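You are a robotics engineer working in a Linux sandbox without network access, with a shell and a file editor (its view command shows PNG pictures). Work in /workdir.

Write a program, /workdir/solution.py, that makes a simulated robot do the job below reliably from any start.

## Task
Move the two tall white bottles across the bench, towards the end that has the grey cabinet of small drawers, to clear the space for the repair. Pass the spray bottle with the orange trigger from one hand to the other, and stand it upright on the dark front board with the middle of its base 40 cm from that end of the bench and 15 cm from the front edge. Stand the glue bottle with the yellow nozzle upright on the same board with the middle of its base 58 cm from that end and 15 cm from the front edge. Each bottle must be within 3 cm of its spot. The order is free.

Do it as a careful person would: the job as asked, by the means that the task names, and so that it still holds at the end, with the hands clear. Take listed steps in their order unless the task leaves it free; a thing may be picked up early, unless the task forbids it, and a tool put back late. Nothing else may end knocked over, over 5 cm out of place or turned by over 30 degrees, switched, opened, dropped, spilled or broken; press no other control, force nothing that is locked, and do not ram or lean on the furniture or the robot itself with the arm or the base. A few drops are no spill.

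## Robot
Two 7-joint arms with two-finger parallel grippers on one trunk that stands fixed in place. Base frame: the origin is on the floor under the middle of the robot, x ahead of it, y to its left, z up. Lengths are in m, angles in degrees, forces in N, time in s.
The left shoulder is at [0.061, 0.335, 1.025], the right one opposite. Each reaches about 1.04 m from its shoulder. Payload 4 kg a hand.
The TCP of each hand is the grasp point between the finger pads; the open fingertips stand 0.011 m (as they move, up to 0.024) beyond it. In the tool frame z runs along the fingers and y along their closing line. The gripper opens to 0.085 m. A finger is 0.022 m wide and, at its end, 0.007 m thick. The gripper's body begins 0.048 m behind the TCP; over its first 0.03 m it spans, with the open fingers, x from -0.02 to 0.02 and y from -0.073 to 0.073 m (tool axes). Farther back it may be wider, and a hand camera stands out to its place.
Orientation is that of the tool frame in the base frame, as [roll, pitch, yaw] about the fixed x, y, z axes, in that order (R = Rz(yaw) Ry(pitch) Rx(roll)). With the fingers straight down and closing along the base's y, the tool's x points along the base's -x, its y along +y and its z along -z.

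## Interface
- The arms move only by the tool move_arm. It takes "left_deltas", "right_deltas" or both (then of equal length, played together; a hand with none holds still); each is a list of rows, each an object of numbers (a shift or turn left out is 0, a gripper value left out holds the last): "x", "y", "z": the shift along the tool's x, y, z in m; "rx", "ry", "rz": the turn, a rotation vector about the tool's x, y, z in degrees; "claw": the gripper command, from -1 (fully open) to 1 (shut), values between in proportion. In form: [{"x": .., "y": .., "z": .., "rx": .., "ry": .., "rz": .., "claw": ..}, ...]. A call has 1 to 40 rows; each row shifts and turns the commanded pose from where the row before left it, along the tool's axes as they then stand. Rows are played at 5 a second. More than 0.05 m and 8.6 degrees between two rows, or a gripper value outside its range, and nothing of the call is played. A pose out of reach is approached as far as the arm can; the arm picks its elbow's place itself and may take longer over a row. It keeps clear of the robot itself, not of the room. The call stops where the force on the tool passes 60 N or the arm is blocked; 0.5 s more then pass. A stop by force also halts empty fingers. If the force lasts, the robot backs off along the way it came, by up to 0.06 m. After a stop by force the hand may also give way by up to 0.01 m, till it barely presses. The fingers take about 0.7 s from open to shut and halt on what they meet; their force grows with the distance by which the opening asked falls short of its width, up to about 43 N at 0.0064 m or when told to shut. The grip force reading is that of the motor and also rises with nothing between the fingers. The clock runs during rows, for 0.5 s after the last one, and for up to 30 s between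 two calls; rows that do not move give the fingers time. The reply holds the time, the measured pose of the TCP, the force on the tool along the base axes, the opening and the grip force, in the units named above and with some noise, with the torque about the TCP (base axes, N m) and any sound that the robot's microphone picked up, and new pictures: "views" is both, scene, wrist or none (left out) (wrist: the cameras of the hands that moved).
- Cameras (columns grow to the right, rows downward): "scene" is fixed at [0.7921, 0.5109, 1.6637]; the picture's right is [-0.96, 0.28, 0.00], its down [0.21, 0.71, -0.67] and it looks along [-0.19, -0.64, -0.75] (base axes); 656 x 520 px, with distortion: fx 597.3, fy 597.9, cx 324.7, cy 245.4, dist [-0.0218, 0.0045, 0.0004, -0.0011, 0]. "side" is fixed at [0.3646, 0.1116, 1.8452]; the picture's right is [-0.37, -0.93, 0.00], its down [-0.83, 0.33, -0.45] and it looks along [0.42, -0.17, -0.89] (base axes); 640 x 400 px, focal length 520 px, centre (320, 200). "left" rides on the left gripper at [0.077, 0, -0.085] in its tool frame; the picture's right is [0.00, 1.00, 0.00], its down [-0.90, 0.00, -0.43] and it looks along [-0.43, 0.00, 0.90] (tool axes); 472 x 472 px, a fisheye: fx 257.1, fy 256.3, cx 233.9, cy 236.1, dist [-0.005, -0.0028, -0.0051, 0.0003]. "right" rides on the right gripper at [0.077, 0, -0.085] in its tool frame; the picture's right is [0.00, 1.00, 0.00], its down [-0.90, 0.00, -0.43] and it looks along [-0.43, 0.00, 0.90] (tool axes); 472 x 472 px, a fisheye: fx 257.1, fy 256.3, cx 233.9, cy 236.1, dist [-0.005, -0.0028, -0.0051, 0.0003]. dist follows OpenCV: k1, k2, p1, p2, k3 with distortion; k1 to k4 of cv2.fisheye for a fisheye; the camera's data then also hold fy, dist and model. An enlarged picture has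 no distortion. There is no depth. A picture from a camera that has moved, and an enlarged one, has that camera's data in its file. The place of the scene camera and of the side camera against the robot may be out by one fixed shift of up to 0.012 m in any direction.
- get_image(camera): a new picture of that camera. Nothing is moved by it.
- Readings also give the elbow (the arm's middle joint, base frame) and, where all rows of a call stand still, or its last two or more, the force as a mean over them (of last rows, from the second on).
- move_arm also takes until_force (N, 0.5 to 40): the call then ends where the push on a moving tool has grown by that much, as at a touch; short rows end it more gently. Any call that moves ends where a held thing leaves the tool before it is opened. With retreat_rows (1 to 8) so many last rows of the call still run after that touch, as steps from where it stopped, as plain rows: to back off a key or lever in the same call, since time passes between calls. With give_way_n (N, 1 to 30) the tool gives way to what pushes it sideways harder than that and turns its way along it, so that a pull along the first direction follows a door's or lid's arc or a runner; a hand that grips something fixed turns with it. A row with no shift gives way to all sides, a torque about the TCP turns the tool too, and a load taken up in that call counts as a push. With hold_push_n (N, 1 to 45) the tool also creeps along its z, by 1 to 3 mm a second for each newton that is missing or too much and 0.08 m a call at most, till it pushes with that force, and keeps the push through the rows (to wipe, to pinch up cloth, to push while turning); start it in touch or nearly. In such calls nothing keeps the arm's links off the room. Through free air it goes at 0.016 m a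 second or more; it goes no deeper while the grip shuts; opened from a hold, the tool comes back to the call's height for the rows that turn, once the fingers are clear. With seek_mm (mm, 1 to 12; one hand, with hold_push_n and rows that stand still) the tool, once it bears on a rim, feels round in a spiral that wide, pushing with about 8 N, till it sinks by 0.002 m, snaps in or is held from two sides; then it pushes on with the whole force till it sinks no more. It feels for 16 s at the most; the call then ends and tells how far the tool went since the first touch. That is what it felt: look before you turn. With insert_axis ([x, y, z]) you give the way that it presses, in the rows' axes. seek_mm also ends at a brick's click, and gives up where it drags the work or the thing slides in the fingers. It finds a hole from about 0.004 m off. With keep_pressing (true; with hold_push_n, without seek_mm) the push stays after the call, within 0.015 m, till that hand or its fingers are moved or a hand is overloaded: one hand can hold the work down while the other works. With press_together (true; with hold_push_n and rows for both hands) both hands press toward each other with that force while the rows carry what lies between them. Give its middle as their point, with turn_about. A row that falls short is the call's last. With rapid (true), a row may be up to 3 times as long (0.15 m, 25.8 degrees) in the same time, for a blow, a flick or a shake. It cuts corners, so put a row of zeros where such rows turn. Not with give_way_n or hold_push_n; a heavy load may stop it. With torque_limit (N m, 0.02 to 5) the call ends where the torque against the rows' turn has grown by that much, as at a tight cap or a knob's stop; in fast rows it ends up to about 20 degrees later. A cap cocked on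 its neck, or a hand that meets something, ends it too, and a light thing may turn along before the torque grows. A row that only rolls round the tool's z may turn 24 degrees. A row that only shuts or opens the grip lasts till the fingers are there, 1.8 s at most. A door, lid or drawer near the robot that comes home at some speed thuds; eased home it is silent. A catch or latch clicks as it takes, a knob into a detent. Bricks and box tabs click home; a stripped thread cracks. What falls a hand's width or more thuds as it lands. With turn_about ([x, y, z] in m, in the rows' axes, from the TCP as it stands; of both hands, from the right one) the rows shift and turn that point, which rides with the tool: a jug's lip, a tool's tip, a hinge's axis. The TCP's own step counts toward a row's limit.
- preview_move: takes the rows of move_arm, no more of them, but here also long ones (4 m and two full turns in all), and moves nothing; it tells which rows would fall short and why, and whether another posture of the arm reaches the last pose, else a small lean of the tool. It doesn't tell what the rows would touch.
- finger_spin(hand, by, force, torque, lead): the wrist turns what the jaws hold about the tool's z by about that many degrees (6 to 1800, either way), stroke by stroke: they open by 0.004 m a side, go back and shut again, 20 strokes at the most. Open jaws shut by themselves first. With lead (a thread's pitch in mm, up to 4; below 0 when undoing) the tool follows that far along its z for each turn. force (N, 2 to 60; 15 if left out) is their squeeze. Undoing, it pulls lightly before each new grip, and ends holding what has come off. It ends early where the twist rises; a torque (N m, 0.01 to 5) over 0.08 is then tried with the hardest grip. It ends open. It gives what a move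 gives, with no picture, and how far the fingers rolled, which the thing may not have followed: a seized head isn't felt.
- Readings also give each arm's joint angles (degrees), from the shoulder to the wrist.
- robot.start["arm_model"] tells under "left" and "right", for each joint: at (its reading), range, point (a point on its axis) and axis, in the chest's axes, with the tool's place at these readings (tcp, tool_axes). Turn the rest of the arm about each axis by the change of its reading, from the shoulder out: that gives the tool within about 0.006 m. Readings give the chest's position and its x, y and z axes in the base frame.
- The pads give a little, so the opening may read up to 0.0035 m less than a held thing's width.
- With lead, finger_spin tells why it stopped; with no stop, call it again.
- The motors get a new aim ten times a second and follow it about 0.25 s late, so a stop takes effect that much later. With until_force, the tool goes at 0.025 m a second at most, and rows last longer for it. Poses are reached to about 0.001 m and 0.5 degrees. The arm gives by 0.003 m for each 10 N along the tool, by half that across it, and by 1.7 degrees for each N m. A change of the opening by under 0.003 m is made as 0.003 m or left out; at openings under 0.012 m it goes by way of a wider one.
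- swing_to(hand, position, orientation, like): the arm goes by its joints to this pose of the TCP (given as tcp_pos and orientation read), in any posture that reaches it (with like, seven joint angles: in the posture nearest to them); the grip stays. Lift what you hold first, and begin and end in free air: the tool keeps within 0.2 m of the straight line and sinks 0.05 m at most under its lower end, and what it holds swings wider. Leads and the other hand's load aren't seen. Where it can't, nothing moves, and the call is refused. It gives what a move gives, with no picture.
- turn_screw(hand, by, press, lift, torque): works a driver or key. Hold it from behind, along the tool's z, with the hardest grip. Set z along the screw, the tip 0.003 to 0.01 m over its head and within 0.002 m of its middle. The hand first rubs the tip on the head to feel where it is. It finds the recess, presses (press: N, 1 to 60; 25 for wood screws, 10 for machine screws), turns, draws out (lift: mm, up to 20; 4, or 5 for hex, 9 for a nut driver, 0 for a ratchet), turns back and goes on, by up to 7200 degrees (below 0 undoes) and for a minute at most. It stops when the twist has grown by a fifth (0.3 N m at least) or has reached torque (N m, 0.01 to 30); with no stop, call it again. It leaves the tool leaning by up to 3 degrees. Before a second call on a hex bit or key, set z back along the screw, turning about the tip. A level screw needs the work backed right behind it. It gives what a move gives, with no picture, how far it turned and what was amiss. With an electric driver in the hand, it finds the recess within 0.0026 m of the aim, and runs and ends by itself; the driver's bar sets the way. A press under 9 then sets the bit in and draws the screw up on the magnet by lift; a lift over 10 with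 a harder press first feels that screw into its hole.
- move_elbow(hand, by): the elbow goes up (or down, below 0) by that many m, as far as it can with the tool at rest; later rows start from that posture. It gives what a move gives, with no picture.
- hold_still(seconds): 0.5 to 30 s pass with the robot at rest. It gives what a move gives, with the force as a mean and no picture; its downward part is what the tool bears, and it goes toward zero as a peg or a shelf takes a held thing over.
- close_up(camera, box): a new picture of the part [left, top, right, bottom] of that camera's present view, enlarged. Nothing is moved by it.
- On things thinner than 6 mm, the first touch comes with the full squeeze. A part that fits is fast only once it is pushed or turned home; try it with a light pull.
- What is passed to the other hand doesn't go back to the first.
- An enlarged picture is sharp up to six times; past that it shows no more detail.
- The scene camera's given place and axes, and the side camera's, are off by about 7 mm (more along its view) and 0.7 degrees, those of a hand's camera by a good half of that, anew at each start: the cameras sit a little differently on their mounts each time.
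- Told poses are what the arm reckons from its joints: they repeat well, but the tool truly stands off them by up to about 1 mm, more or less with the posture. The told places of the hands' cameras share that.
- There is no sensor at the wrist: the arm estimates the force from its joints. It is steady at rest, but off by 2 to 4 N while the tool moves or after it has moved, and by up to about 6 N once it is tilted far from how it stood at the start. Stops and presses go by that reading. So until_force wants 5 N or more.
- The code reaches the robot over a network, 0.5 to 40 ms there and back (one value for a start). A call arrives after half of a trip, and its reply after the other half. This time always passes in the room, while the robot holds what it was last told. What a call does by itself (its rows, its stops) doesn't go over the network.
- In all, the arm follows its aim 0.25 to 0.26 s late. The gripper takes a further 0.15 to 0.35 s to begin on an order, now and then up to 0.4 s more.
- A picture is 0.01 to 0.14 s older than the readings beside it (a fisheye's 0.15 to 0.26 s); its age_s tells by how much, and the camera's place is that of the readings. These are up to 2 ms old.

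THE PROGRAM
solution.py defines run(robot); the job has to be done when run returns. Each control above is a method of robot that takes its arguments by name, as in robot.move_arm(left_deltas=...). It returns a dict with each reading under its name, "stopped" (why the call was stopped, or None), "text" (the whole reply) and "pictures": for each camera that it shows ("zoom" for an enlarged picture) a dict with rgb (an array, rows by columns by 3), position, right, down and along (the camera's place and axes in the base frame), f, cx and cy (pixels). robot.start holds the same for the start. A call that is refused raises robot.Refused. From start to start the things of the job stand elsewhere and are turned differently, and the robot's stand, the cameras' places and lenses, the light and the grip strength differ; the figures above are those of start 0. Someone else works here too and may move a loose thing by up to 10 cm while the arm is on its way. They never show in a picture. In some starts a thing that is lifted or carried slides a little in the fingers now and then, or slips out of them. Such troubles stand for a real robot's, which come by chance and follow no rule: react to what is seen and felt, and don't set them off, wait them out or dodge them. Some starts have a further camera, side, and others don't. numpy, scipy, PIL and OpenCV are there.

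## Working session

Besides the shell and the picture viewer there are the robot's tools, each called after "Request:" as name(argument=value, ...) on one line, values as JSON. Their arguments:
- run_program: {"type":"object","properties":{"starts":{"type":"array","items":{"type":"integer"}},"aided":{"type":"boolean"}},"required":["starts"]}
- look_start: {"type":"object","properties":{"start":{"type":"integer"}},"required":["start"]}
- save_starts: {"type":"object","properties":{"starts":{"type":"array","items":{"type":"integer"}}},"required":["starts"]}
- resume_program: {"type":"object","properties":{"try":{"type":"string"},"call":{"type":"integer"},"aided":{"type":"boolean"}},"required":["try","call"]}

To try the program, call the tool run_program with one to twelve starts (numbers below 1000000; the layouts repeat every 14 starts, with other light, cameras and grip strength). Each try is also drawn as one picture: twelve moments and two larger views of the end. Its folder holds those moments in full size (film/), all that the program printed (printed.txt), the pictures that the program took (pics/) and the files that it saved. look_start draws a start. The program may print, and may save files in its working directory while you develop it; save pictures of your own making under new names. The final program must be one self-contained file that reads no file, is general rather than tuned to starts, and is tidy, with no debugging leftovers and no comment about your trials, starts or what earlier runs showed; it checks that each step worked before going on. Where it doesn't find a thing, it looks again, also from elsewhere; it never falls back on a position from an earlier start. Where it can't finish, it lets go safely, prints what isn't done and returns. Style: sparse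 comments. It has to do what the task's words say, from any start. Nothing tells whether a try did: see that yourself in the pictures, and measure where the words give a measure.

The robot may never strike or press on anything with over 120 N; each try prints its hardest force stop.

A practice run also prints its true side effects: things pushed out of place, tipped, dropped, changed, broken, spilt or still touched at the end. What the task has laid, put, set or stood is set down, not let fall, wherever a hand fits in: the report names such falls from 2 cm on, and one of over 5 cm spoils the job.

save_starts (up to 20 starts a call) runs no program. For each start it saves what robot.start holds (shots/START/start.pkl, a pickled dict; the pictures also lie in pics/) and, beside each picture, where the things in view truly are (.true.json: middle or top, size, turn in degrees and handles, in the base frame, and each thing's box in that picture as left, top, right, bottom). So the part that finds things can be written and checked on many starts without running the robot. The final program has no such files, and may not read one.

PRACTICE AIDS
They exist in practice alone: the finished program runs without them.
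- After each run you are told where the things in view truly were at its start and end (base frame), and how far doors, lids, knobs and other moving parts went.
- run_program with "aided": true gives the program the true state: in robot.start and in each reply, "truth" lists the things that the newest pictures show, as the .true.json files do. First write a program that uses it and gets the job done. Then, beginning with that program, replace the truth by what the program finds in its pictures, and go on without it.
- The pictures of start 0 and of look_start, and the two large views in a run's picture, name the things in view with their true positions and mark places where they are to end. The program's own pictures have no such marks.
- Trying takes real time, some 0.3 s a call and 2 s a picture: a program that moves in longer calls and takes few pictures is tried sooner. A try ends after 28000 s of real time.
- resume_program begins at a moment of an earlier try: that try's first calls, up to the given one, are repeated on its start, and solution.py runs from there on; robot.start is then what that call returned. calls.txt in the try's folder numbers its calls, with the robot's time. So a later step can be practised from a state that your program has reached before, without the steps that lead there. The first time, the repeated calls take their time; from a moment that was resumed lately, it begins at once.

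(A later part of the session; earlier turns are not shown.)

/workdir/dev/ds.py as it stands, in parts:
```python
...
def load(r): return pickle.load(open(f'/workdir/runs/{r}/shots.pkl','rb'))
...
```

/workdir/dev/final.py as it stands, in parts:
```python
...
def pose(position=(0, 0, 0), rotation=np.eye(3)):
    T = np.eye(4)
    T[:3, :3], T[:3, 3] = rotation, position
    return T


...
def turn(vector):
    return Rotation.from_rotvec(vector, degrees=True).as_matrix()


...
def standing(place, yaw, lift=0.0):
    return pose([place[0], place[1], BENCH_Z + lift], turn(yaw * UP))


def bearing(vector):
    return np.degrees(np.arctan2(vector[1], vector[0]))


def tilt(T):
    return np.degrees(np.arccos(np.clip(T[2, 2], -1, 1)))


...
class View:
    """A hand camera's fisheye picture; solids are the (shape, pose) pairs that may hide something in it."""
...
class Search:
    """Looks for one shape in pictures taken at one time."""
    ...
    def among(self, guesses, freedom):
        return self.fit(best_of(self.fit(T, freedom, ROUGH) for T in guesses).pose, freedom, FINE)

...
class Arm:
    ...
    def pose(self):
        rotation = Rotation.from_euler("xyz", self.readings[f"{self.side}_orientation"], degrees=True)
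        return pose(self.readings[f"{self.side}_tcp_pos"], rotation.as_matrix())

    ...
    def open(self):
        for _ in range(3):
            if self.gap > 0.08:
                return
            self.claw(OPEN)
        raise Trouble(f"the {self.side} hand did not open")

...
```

Request:
run_program(starts=[300,301,302,303,304,305,306,307,308,309,310,311])

```text
start 300: the program ran to its end; ended at 210 s after 215 calls; force stops 0; side effects: none; picture: runs/033_start300/film.png
truly, at the start (base frame, m): spray bottle middle [0.712, -0.396, 0.985], turned -90.0 degrees; bench front board top [0.68, -0.34, 0.85], turned -90.0 degrees; glue bottle middle [0.708, -0.124, 0.937], turned 50.0 degrees
truly, at the end (base frame, m): spray bottle middle [0.687, 0.292, 0.985], turned -56.0 degrees; bench front board top [0.68, -0.34, 0.85], turned -90.0 degrees; glue bottle middle [0.688, 0.099, 0.937], turned 36.0 degrees; spray bottle trigger middle [0.667, 0.322, 1.075], turned to -0.0 degrees (shut 0.0, open 20.0); pliers middle [0.882, 0.353, 0.858], turned 10.0 degrees
truly, parts that move: spray bottle trigger turns from 0 (shut) to 20 (open) degrees: -0 at the start, -0 to -0 on the way, -0 at the end; left stick yoke turns from -28 (shut) to 28 (open) degrees: 0.4 at the start, 0.4 to 0.4 on the way, 0.4 at the end; right stick yoke turns from -28 (shut) to 28 (open) degrees: 0.4 at the start, 0.4 to 0.4 on the way, 0.4 at the end; left control stick turns from 0 (shut) to 28 (open) degrees: 0 at the start, 0 to 0 on the way, 0 at the end; yellow toggle switch turns from -14 (shut) to 14 (open) degrees: 14 at the start, 14 to 14 on the way, 14 at the end; right control stick turns from 0 (shut) to 28 (open) degrees: 0 at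 the start, 0 to 0 on the way, 0 at the end; aerial tip slides from 0 (shut) to 145 (open) mm: -0 at the start, -0 to -0 on the way, -0 at the end; red toggle switch turns from -14 (shut) to 14 (open) degrees: 14 at the start, 14 to 14 on the way, 14 at the end
Setback: the left hand did not arrive: stopped in row 8 (left hand): the held thing left the tool; the commanded pose is now the measured one.
Setback: the left hand did not arrive: stopped in row 4 (left hand): the held thing left the tool; the commanded pose is now the measured one.
Done: the spray bottle stands on its spot.
Done: the glue bottle stands on its spot.

start 301: the program ran to its end; ended at 265 s after 287 calls; force stops 0; side effects: none; picture: runs/033_start301/film.png
truly, at the start (base frame, m): spray bottle middle [0.786, -0.454, 0.985], turned -90.0 degrees; bench front board top [0.73, -0.39, 0.85], turned -90.0 degrees; glue bottle middle [0.765, -0.175, 0.937], turned -86.0 degrees
truly, at the end (base frame, m): spray bottle middle [0.742, 0.23, 0.985], turned -55.0 degrees; bench front board top [0.73, -0.39, 0.85], turned -90.0 degrees; glue bottle middle [0.738, 0.048, 0.937], turned -145.0 degrees; spray bottle trigger middle [0.721, 0.26, 1.075], turned to -0.0 degrees (shut 0.0, open 20.0)
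truly, parts that move: spray bottle trigger turns from 0 (shut) to 20 (open) degrees: -0 at the start, -0 to -0 on the way, -0 at the end; left stick yoke turns from -28 (shut) to 28 (open) degrees: 0.4 at the start, 0.4 to 0.4 on the way, 0.4 at the end; left control stick turns from 0 (shut) to 28 (open) degrees: 0 at the start, 0 to 0 on the way, 0 at the end; right stick yoke turns from -28 (shut) to 28 (open) degrees: 0.4 at the start, 0.4 to 0.4 on the way, 0.4 at the end; right control stick turns from 0 (shut) to 28 (open) degrees: 0 at the start, 0 to 0 on the way, 0 at the end; aerial tip slides from 0 (shut) to 145 (open) mm: -0 at the start, -0 to -0 on the way, -0 at the end; red toggle switch turns from -14 (shut) to 14 (open) degrees: 14 at the start, 14 to 14 on the way, 14 at the end
Setback: the spray bottle has slid in the left hand.
Setback: the glue bottle has slid in the right hand.
Setback: the glue bottle has slid in the right hand.
Done: the spray bottle stands on its spot.
Done: the glue bottle stands on its spot.

start 302: the program ran to its end; ended at 153 s after 158 calls; force stops 0; side effects: none; picture: runs/033_start302/film.png
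truly, at the start (base frame, m): spray bottle middle [0.808, -0.399, 0.985], turned -90.0 degrees; bench front board top [0.73, -0.34, 0.85], turned -90.0 degrees; glue bottle middle [0.782, -0.127, 0.937], turned 88.0 degrees
truly, at the end (base frame, m): spray bottle middle [0.736, 0.285, 0.985], turned -55.0 degrees; bench front board top [0.73, -0.34, 0.85], turned -90.0 degrees; glue bottle middle [0.739, 0.103, 0.937], turned 124.0 degrees; spray bottle trigger middle [0.716, 0.315, 1.075], turned to -0.0 degrees (shut 0.0, open 20.0)
truly, parts that move: spray bottle trigger turns from 0 (shut) to 20 (open) degrees: -0 at the start, -0 to -0 on the way, -0 at the end; left stick yoke turns from -28 (shut) to 28 (open) degrees: 0.4 at the start, 0.4 to 0.4 on the way, 0.4 at the end; left control stick turns from 0 (shut) to 28 (open) degrees: 0 at the start, 0 to 0 on the way, 0 at the end; right stick yoke turns from -28 (shut) to 28 (open) degrees: 0.4 at the start, 0.4 to 0.4 on the way, 0.4 at the end; right control stick turns from 0 (shut) to 28 (open) degrees: 0 at the start, 0 to 0 on the way, 0 at the end; red toggle switch turns from -14 (shut) to 14 (open) degrees: 14 at the start, 14 to 14 on the way, 14 at the end; yellow toggle switch turns from -14 (shut) to 14 (open) degrees: 14 at the start, 14 to 14 on the way, 14 at the end; aerial tip slides from 0 (shut) to 145 (open) mm: -0 at the start, -0 to -0 on the way, -0 at the end
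Done: the spray bottle stands on its spot.
Done: the glue bottle stands on its spot.

start 303: the program ran to its end; ended at 156 s after 160 calls; force stops 0; side effects: none; picture: runs/033_start303/film.png
truly, at the start (base frame, m): spray bottle middle [0.755, -0.289, 0.985], turned -90.0 degrees; bench front board top [0.73, -0.29, 0.85], turned -90.0 degrees; glue bottle middle [0.745, -0.095, 0.937], turned -113.0 degrees
truly, at the end (base frame, m): spray bottle middle [0.742, 0.327, 0.985], turned -54.0 degrees; bench front board top [0.73, -0.29, 0.85], turned -90.0 degrees; glue bottle middle [0.741, 0.147, 0.937], turned -143.0 degrees; spray bottle trigger middle [0.72, 0.357, 1.075], turned to -0.0 degrees (shut 0.0, open 20.0)
truly, parts that move: spray bottle trigger turns from 0 (shut) to 20 (open) degrees: -0 at the start, -0 to -0 on the way, -0 at the end; left stick yoke turns from -28 (shut) to 28 (open) degrees: 0.4 at the start, 0.4 to 0.4 on the way, 0.4 at the end; left control stick turns from 0 (shut) to 28 (open) degrees: 0 at the start, 0 to 0 on the way, 0 at the end; right stick yoke turns from -28 (shut) to 28 (open) degrees: 0.4 at the start, 0.4 to 0.4 on the way, 0.4 at the end; right control stick turns from 0 (shut) to 28 (open) degrees: 0 at the start, 0 to 0 on the way, 0 at the end; yellow toggle switch turns from -14 (shut) to 14 (open) degrees: 14 at the start, 14 to 14 on the way, 14 at the end; red toggle switch turns from -14 (shut) to 14 (open) degrees: 14 at the start, 14 to 14 on the way, 14 at the end
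Done: the spray bottle stands on its spot.
Done: the glue bottle stands on its spot.

start 304: the program ran to its end; ended at 153 s after 157 calls; force stops 0; side effects: none; picture: runs/033_start304/film.png
truly, at the start (base frame, m): spray bottle middle [0.853, -0.423, 0.985], turned -90.0 degrees; bench front board top [0.78, -0.39, 0.85], turned -90.0 degrees; glue bottle middle [0.865, -0.209, 0.937], turned -71.0 degrees
truly, at the end (base frame, m): spray bottle middle [0.789, 0.23, 0.985], turned -55.0 degrees; bench front board top [0.78, -0.39, 0.85], turned -90.0 degrees; glue bottle middle [0.788, 0.049, 0.937], turned -43.0 degrees; spray bottle trigger middle [0.768, 0.26, 1.075], turned to -0.0 degrees (shut 0.0, open 20.0)
truly, parts that move: spray bottle trigger turns from 0 (shut) to 20 (open) degrees: -0 at the start, -0 to -0 on the way, -0 at the end; left stick yoke turns from -28 (shut) to 28 (open) degrees: 0.4 at the start, 0.4 to 0.4 on the way, 0.4 at the end; left control stick turns from 0 (shut) to 28 (open) degrees: 0 at the start, 0 to 0 on the way, 0 at the end; right stick yoke turns from -28 (shut) to 28 (open) degrees: 0.4 at the start, 0.4 to 0.4 on the way, 0.4 at the end; right control stick turns from 0 (shut) to 28 (open) degrees: 0 at the start, 0 to 0 on the way, 0 at the end; yellow toggle switch turns from -14 (shut) to 14 (open) degrees: 14 at the start, 14 to 14 on the way, 14 at the end; aerial tip slides from 0 (shut) to 145 (open) mm: -0 at the start, -0 to -0 on the way, -0 at the end; red toggle switch turns from -14 (shut) to 14 (open) degrees: 14 at the start, 14 to 14 on the way, 14 at the end
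Done: the spray bottle stands on its spot.
Done: the glue bottle stands on its spot.

start 305: the program ran to its end; ended at 277 s after 285 calls; force stops 0; side effects: none; picture: runs/033_start305/film.png
truly, at the start (base frame, m): spray bottle middle [0.718, -0.248, 0.985], turned -90.0 degrees; bench front board top [0.68, -0.34, 0.85], turned -90.0 degrees; glue bottle middle [0.695, -0.11, 0.937], turned 5.0 degrees; spray bottle trigger middle [0.718, -0.211, 1.075], turned to -0.0 degrees (shut 0.0, open 20.0)
truly, at the end (base frame, m): spray bottle middle [0.694, 0.283, 0.985], turned -55.0 degrees; bench front board top [0.68, -0.34, 0.85], turned -90.0 degrees; glue bottle middle [0.684, 0.092, 0.937], turned 35.0 degrees; spray bottle trigger middle [0.673, 0.313, 1.075], turned to -0.0 degrees (shut 0.0, open 20.0); pliers middle [0.882, 0.352, 0.858], turned 10.0 degrees
truly, parts that move: spray bottle trigger turns from 0 (shut) to 20 (open) degrees: -0 at the start, -0 to -0 on the way, -0 at the end; left stick yoke turns from -28 (shut) to 28 (open) degrees: 0.4 at the start, 0.4 to 0.4 on the way, 0.4 at the end; left control stick turns from 0 (shut) to 28 (open) degrees: 0 at the start, 0 to 0 on the way, 0 at the end; right stick yoke turns from -28 (shut) to 28 (open) degrees: 0.4 at the start, 0.4 to 0.4 on the way, 0.4 at the end; right control stick turns from 0 (shut) to 28 (open) degrees: 0 at the start, 0 to 0 on the way, 0 at the end; yellow toggle switch turns from -14 (shut) to 14 (open) degrees: 14 at the start, 14 to 14 on the way, 14 at the end; aerial tip slides from 0 (shut) to 145 (open) mm: -0 at the start, -0 to -0 on the way, -0 at the end
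Setback: the glue bottle has slid in the right hand.
Setback: the glue bottle has slid in the right hand.
Setback: the glue bottle has slid in the right hand.
Setback: the glue bottle has slid in the right hand.
Done: the spray bottle stands on its spot.
Done: the glue bottle stands on its spot.

start 306: the program ran to its end; ended at 181 s after 151 calls; force stops 0; side effects: none; picture: runs/033_start306/film.png
truly, at the start (base frame, m): spray bottle middle [0.731, -0.252, 0.985], turned -90.0 degrees; bench front board top [0.73, -0.29, 0.85], turned -90.0 degrees; glue bottle middle [0.735, -0.116, 0.937], turned -105.0 degrees
truly, at the end (base frame, m): spray bottle middle [0.744, 0.33, 0.985], turned -56.0 degrees; bench front board top [0.73, -0.29, 0.85], turned -90.0 degrees; glue bottle middle [0.739, 0.149, 0.937], turned -150.0 degrees; spray bottle trigger middle [0.723, 0.36, 1.075], turned to -0.0 degrees (shut 0.0, open 20.0)
truly, parts that move: spray bottle trigger turns from 0 (shut) to 20 (open) degrees: -0 at the start, -0 to -0 on the way, -0 at the end; left stick yoke turns from -28 (shut) to 28 (open) degrees: 0.4 at the start, 0.4 to 0.4 on the way, 0.4 at the end; right stick yoke turns from -28 (shut) to 28 (open) degrees: 0.4 at the start, 0.4 to 0.4 on the way, 0.4 at the end; right control stick turns from 0 (shut) to 28 (open) degrees: 0 at the start, 0 to 0 on the way, 0 at the end; left control stick turns from 0 (shut) to 28 (open) degrees: 0 at the start, 0 to 0 on the way, 0 at the end; yellow toggle switch turns from -14 (shut) to 14 (open) degrees: 14 at the start, 14 to 14 on the way, 14 at the end; aerial tip slides from 0 (shut) to 145 (open) mm: -0 at the start, -0 to -0 on the way, -0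 at the end; red toggle switch turns from -14 (shut) to 14 (open) degrees: 14 at the start, 14 to 14 on the way, 14 at the end
Done: the spray bottle stands on its spot.
Done: the glue bottle stands on its spot.

start 307: the program ran to its end; ended at 201 s after 217 calls; force stops 0; side effects: none; picture: runs/033_start307/film.png
truly, at the start (base frame, m): spray bottle middle [0.713, -0.306, 0.985], turned -90.0 degrees; bench front board top [0.68, -0.29, 0.85], turned -90.0 degrees; glue bottle middle [0.679, -0.039, 0.937], turned -26.0 degrees
truly, at the end (base frame, m): spray bottle middle [0.69, 0.325, 0.985], turned -55.0 degrees; bench front board top [0.68, -0.29, 0.85], turned -90.0 degrees; glue bottle middle [0.676, 0.159, 0.937], turned -35.0 degrees; spray bottle trigger middle [0.669, 0.355, 1.075], turned to -0.0 degrees (shut 0.0, open 20.0); pliers middle [0.882, 0.402, 0.858], turned 10.0 degrees
truly, parts that move: spray bottle trigger turns from 0 (shut) to 20 (open) degrees: -0 at the start, -0 to -0 on the way, -0 at the end; left stick yoke turns from -28 (shut) to 28 (open) degrees: 0.4 at the start, 0.4 to 0.4 on the way, 0.4 at the end; left control stick turns from 0 (shut) to 28 (open) degrees: 0 at the start, 0 to 0 on the way, 0 at the end; yellow toggle switch turns from -14 (shut) to 14 (open) degrees: 14 at the start, 14 to 14 on the way, 14 at the end; right stick yoke turns from -28 (shut) to 28 (open) degrees: 0.4 at the start, 0.4 to 0.4 on the way, 0.4 at the end
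Setback: the glue bottle has slid in the left hand.
Setback: the glue bottle has slid in the left hand.
Done: the spray bottle stands on its spot.
Done: the glue bottle stands on its spot.

start 308: the program ran to its end; ended at 152 s after 151 calls; force stops 0; side effects: none; picture: runs/033_start308/film.png
truly, at the start (base frame, m): spray bottle middle [0.831, -0.32, 0.985], turned -90.0 degrees; bench front board top [0.78, -0.39, 0.85], turned -90.0 degrees; glue bottle middle [0.792, -0.18, 0.937], turned 43.0 degrees
truly, at the end (base frame, m): spray bottle middle [0.788, 0.237, 0.985], turned -55.0 degrees; bench front board top [0.78, -0.39, 0.85], turned -90.0 degrees; glue bottle middle [0.787, 0.051, 0.937], turned 37.0 degrees; spray bottle trigger middle [0.767, 0.267, 1.075], turned to -0.0 degrees (shut 0.0, open 20.0)
truly, parts that move: spray bottle trigger turns from 0 (shut) to 20 (open) degrees: -0 at the start, -0 to -0 on the way, -0 at the end; left stick yoke turns from -28 (shut) to 28 (open) degrees: 0.4 at the start, 0.4 to 0.4 on the way, 0.4 at the end; left control stick turns from 0 (shut) to 28 (open) degrees: 0 at the start, 0 to 0 on the way, 0 at the end; right stick yoke turns from -28 (shut) to 28 (open) degrees: 0.4 at the start, 0.4 to 0.4 on the way, 0.4 at the end; right control stick turns from 0 (shut) to 28 (open) degrees: 0 at the start, 0 to 0 on the way, 0 at the end; red toggle switch turns from -14 (shut) to 14 (open) degrees: 14 at the start, 14 to 14 on the way, 14 at the end; yellow toggle switch turns from -14 (shut) to 14 (open) degrees: 14 at the start, 14 to 14 on the way, 14 at the end; aerial tip slides from 0 (shut) to 145 (open) mm: -0 at the start, -0 to -0 on the way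, -0 at the end
Done: the spray bottle stands on its spot.
Done: the glue bottle stands on its spot.

start 309: the program ran to its end; ended at 174 s after 161 calls; force stops 0; side effects: none; picture: runs/033_start309/film.png
truly, at the start (base frame, m): spray bottle middle [0.833, -0.225, 0.985], turned -90.0 degrees; bench front board top [0.78, -0.29, 0.85], turned -90.0 degrees; glue bottle middle [0.809, -0.065, 0.937], turned 50.0 degrees; spray bottle trigger middle [0.833, -0.188, 1.075], turned to -0.0 degrees (shut 0.0, open 20.0)
truly, at the end (base frame, m): spray bottle middle [0.795, 0.326, 0.985], turned -55.0 degrees; bench front board top [0.78, -0.29, 0.85], turned -90.0 degrees; glue bottle middle [0.79, 0.149, 0.937], turned 33.0 degrees; spray bottle trigger middle [0.774, 0.356, 1.075], turned to -0.0 degrees (shut 0.0, open 20.0)
truly, parts that move: spray bottle trigger turns from 0 (shut) to 20 (open) degrees: -0 at the start, -0 to -0 on the way, -0 at the end; left stick yoke turns from -28 (shut) to 28 (open) degrees: 0.4 at the start, 0.4 to 0.4 on the way, 0.4 at the end; left control stick turns from 0 (shut) to 28 (open) degrees: 0 at the start, 0 to 0 on the way, 0 at the end; right stick yoke turns from -28 (shut) to 28 (open) degrees: 0.4 at the start, 0.4 to 0.4 on the way, 0.4 at the end; right control stick turns from 0 (shut) to 28 (open) degrees: 0 at the start, 0 to 0 on the way, 0 at the end; yellow toggle switch turns from -14 (shut) to 14 (open) degrees: 14 at the start, 14 to 14 on the way, 14 at the end; aerial tip slides from 0 (shut) to 145 (open) mm: -0 at the start, -0 to -0 on the way, -0 at the end; red toggle switch turns from -14 (shut) to 14 (open) degrees: 14 at the start, 14 to 14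 on the way, 14 at the end
Done: the spray bottle stands on its spot.
Done: the glue bottle stands on its spot.

start 310: the program ran to its end; ended at 166 s after 171 calls; force stops 0; side effects: none; picture: runs/033_start310/film.png
truly, at the start (base frame, m): spray bottle middle [0.853, -0.274, 0.985], turned -90.0 degrees; bench front board top [0.78, -0.34, 0.85], turned -90.0 degrees; glue bottle middle [0.88, -0.159, 0.937], turned 121.0 degrees
truly, at the end (base frame, m): spray bottle middle [0.793, 0.28, 0.985], turned -55.0 degrees; bench front board top [0.78, -0.34, 0.85], turned -90.0 degrees; glue bottle middle [0.79, 0.1, 0.937], turned 142.0 degrees; spray bottle trigger middle [0.772, 0.31, 1.075], turned to -0.0 degrees (shut 0.0, open 20.0)
truly, parts that move: spray bottle trigger turns from 0 (shut) to 20 (open) degrees: -0 at the start, -0 to -0 on the way, -0 at the end; left stick yoke turns from -28 (shut) to 28 (open) degrees: 0.4 at the start, 0.4 to 0.4 on the way, 0.4 at the end; left control stick turns from 0 (shut) to 28 (open) degrees: 0 at the start, 0 to 0 on the way, 0 at the end; yellow toggle switch turns from -14 (shut) to 14 (open) degrees: 14 at the start, 14 to 14 on the way, 14 at the end; right stick yoke turns from -28 (shut) to 28 (open) degrees: 0.4 at the start, 0.4 to 0.4 on the way, 0.4 at the end; right control stick turns from 0 (shut) to 28 (open) degrees: 0 at the start, 0 to 0 on the way, 0 at the end; aerial tip slides from 0 (shut) to 145 (open) mm: -0 at the start, -0 to -0 on the way, -0 at the end; lamp knob turns from 0 (shut) to 90 (open) degrees: 90 at the start, 90 to 90 on the way, 90 at the end
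Setback: the glue bottle is not where the left hand was going.
Done: the spray bottle stands on its spot.
Done: the glue bottle stands on its spot.

start 311: the program ran to its end; ended at 166 s after 142 calls; force stops 0; side effects: none; picture: runs/033_start311/film.png
truly, at the start (base frame, m): spray bottle middle [0.726, -0.196, 0.985], turned -90.0 degrees; bench front board top [0.73, -0.34, 0.85], turned -90.0 degrees; glue bottle middle [0.76, -0.086, 0.937], turned 148.0 degrees
truly, at the end (base frame, m): spray bottle middle [0.744, 0.271, 0.985], turned -55.0 degrees; bench front board top [0.73, -0.34, 0.85], turned -90.0 degrees; glue bottle middle [0.739, 0.099, 0.937], turned 162.0 degrees; spray bottle trigger middle [0.723, 0.301, 1.075], turned to -0.0 degrees (shut 0.0, open 20.0)
truly, parts that move: spray bottle trigger turns from 0 (shut) to 20 (open) degrees: -0 at the start, -0 to -0 on the way, -0 at the end; left stick yoke turns from -28 (shut) to 28 (open) degrees: 0.4 at the start, 0.4 to 0.4 on the way, 0.4 at the end; left control stick turns from 0 (shut) to 28 (open) degrees: 0 at the start, 0 to 0 on the way, 0 at the end; right stick yoke turns from -28 (shut) to 28 (open) degrees: 0.4 at the start, 0.4 to 0.4 on the way, 0.4 at the end; right control stick turns from 0 (shut) to 28 (open) degrees: 0 at the start, 0 to 0 on the way, 0 at the end; yellow toggle switch turns from -14 (shut) to 14 (open) degrees: 14 at the start, 14 to 14 on the way, 14 at the end; aerial tip slides from 0 (shut) to 145 (open) mm: -0 at the start, -0 to -0 on the way, -0 at the end
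Done: the spray bottle stands on its spot.
Done: the glue bottle stands on its spot.
```

View /workdir/runs/033_start300/film.png

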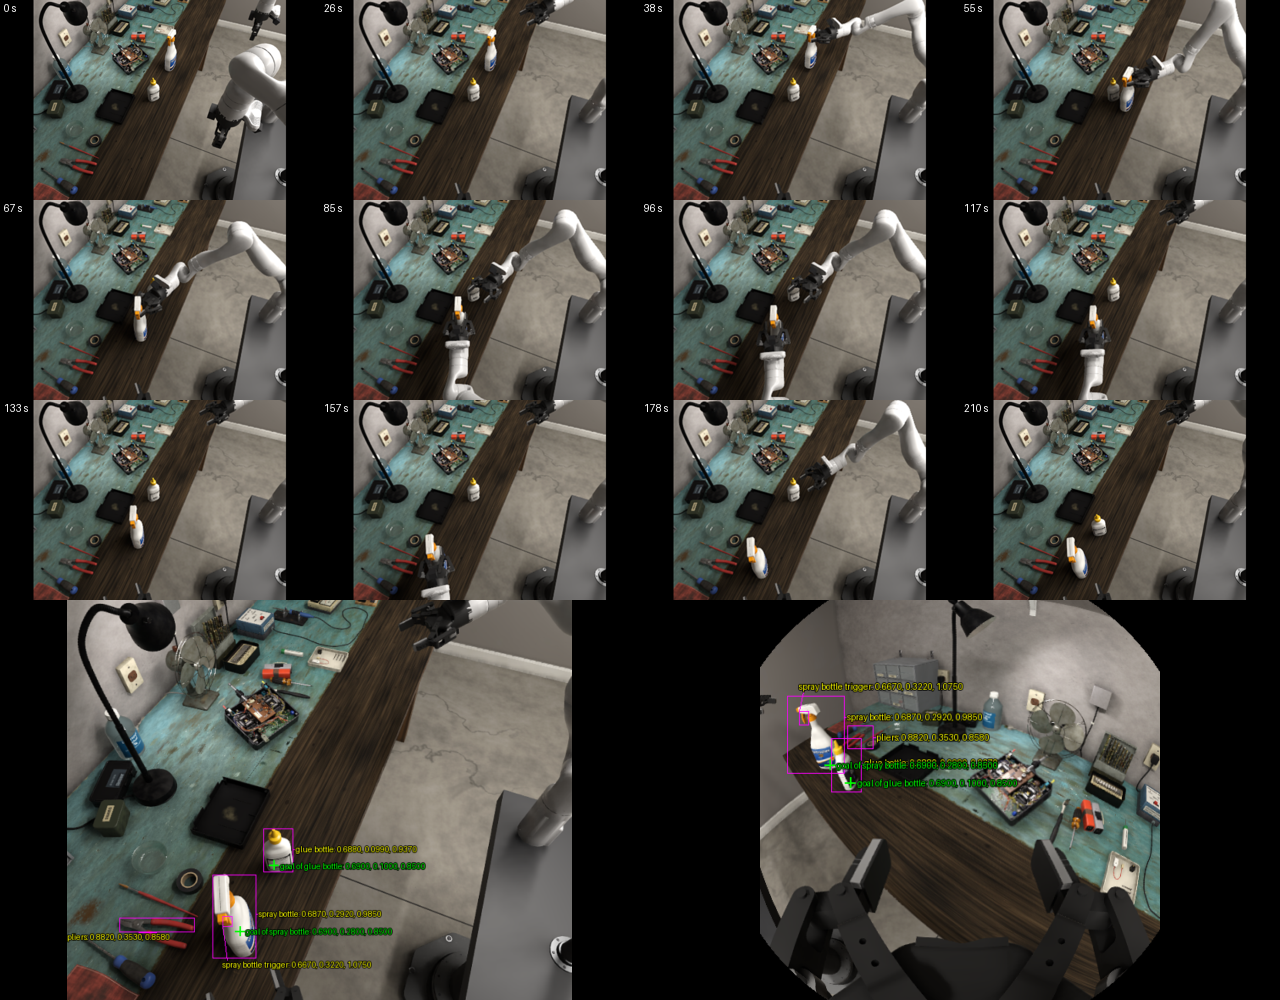

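View /workdir/runs/033_start310/film.png

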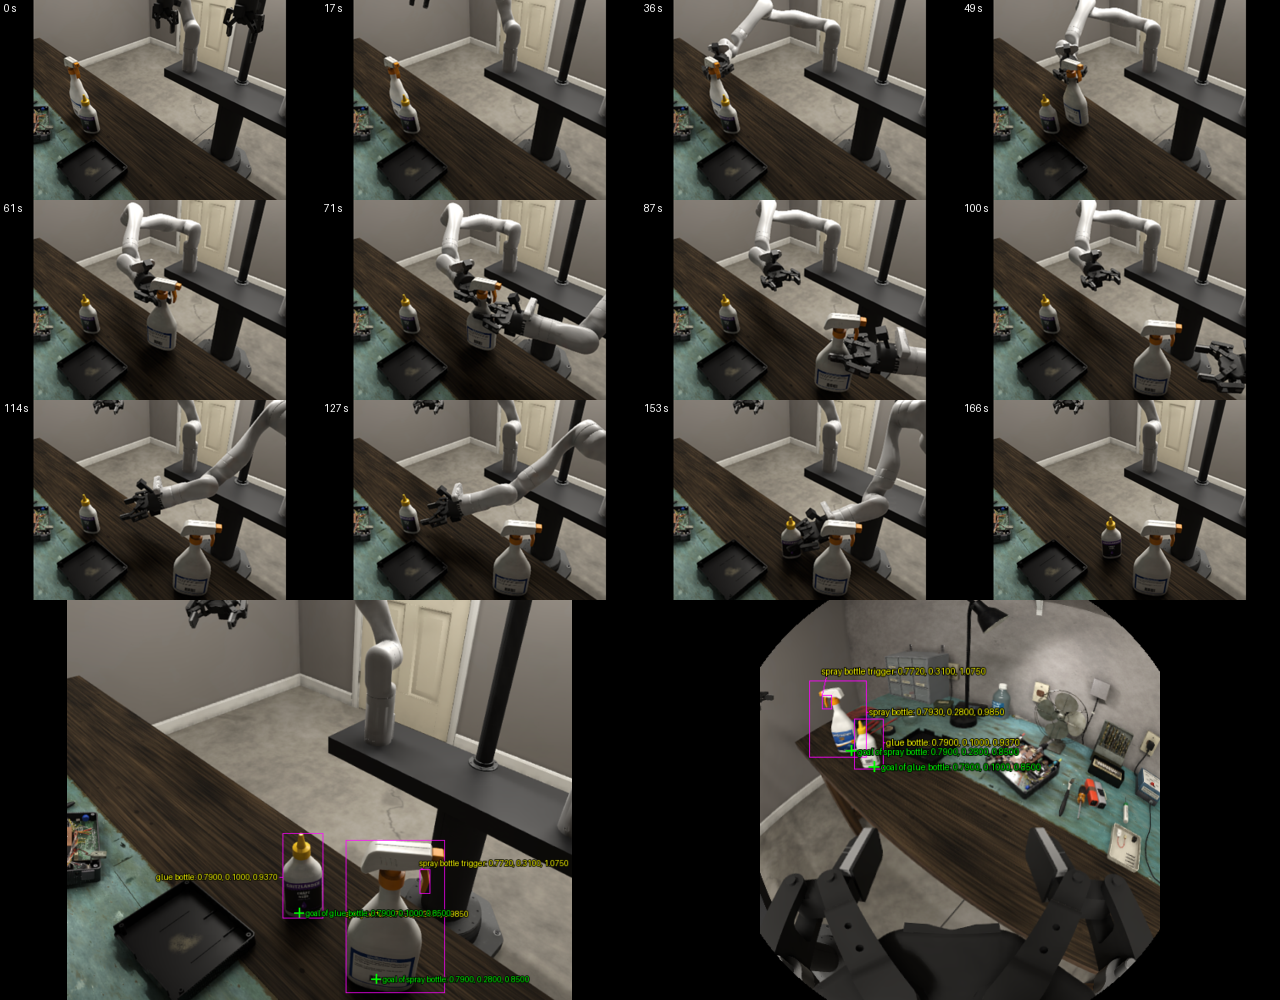

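```bash
cd /workdir/runs/033_start300 && ls film; ls pics | wc -l; ls pics | head -8; ls pics | tail -4; f=$(ls pics/*.json 2>/dev/null | sed -n 10p); [ -n "$f" ] && cat $f | head -c 600; echo; sed -n 60,75p calls.txt
```

```text
00_0s.png
01_26s.png
02_38s.png
03_55s.png
04_67s.png
05_85s.png
06_96s.png
07_117s.png
08_133s.png
09_157s.png
10_178s.png
11_210s.png
220
000_left.json
000_left.png
000_right.json
000_right.png
000_scene.json
000_scene.png
000_side.json
000_side.png
241_left.json
241_left.png
242_right.json
242_right.png
{"position": [0.5547, -0.5835, 1.1046], "right": [0.7574, -0.6528, -0.0048], "down": [-0.2424, -0.2745, -0.9306], "along": [0.6062, 0.7061, -0.3661], "f": 257.1, "cx": 233.9, "cy": 236.1, "fy": 256.3, "dist": [-0.005, -0.0028, -0.0051, 0.0003], "model": "fisheye", "age_s": 0.206}
60 66.5 s move_arm
61 66.6 s get_image
62 66.6 s get_image
63 67.2 s preview_move
64 67.3 s preview_move
65 67.3 s preview_move
66 69.8 s move_arm
67 69.8 s get_image
68 69.8 s get_image
69 72.1 s move_arm
70 72.1 s get_image
71 72.2 s get_image
72 76.3 s move_arm
73 76.3 s get_image
74 76.3 s get_image
75 78.7 s move_arm
```

```bash
cd /workdir/dev && cat > t_pass.py <<'EOF'
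import glob,json,sys,numpy as np,cv2
import final as M
tiles=[]
for d in sorted(glob.glob(f'/workdir/runs/{sys.argv[1]}_*')):
    P={s:[(f,json.load(open(f))) for f in sorted(glob.glob(f'{d}/pics/*_{s}.json'),key=lambda f:int(f.split('/')[-1].split('_')[0]))] for s in('left','right')}
    n=min(map(len,P.values())); L,R=P['left'][-n:],P['right'][-n:]
    i=next(i for i in range(4,n) if L[i][1]['position'][2]<1.12 and np.linalg.norm(np.subtract(R[i][1]['position'],R[i-1][1]['position']))>.1)
    rd=lambda f:cv2.imread(f[:-4]+'png')[...,::-1]
    gains=M.FLOOR_GREY/np.percentile(np.maximum(rd(P['right'][0][0]),1),80,axis=(0,1))
    v=M.View(dict(R[i][1],rgb=rd(R[i][0])),gains)
    l=L[i][1]; h=M.bearing(l['along']); p=np.add(l['position'],M.turn(h*M.UP)[:,0]*.087)
    s=M.Search([v],M.SPRAY_SHAPE,[]).among([M.standing(p,h,z) for z in(0,.012,.025)],M.IN_HAND)
    print(d[-3:],f'lift {1000*(s.pose[2,3]-.85):.0f} mm tilt {M.tilt(s.pose):.0f} credit {s.credit:.2f}')
    im=cv2.resize(cv2.imread(R[i][0][:-4]+'png'),(340,340)); cv2.putText(im,d[-3:],(4,20),0,.7,(0,255,255),2); tiles.append(im)
cv2.imwrite('/workdir/pics/passes.png',np.vstack([np.hstack(tiles[k:k+4]) for k in range(0,12,4)]))
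EOF
python t_pass.py 033; cmp /workdir/solution.py final.py && echo same
```

```text
300 lift 21 mm tilt 1 credit 0.78
301 lift 4 mm tilt 2 credit 0.81
302 lift 25 mm tilt 4 credit 0.79
303 lift 28 mm tilt 1 credit 0.77
304 lift 22 mm tilt 4 credit 0.79
305 lift 20 mm tilt 6 credit 0.72
306 lift 24 mm tilt 1 credit 0.74
307 lift 21 mm tilt 4 credit 0.79
308 lift 21 mm tilt 0 credit 0.74
309 lift 20 mm tilt 8 credit 0.75
310 lift 29 mm tilt 1 credit 0.75
311 lift 23 mm tilt 4 credit 0.73
same
```

View /workdir/pics/passes.png

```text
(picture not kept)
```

```bash
cd /workdir/dev && cat > t_pass2.py <<'EOF'
import glob,json,numpy as np,cv2
import final as M
d='/workdir/runs/033_start301'
P={s:[(f,json.load(open(f))) for f in sorted(glob.glob(f'{d}/pics/*_{s}.json'),key=lambda f:int(f.split('/')[-1].split('_')[0]))] for s in('left','right')}
n=min(map(len,P.values())); L,R=P['left'][-n:],P['right'][-n:]
i=next(i for i in range(4,n) if L[i][1]['position'][2]<1.12 and np.linalg.norm(np.subtract(R[i][1]['position'],R[i-1][1]['position']))>.1)
rd=lambda f:cv2.imread(f[:-4]+'png')[...,::-1]
gains=M.FLOOR_GREY/np.percentile(np.maximum(rd(P['left'][0][0]),1),80,axis=(0,1))
l=L[i][1]; h=M.bearing(l['along']); p=np.add(l['position'],M.turn(h*M.UP)[:,0]*.087)
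for k in range(i-3,i+1):
    s=M.Search([M.View(dict(L[k][1],rgb=rd(L[k][0])),gains)],M.SPRAY_SHAPE,[]).among([M.standing(p,h,z) for z in(0,.012,.025)],M.IN_HAND)
    print(k-i,f'lift {1000*(s.pose[2,3]-.85):.0f} mm credit {s.credit:.2f}')
cv2.imwrite('/workdir/pics/pass301.png',np.vstack([np.hstack([cv2.resize(rd(S[k][0])[...,::-1],(320,320)) for k in range(i-3,i+1)]) for S in(L,R)]))
EOF
python t_pass2.py
```

```text
-3 lift 22 mm credit 0.67
-2 lift 20 mm credit 0.51
-1 lift -0 mm credit 0.24
0 lift -0 mm credit 0.33
```

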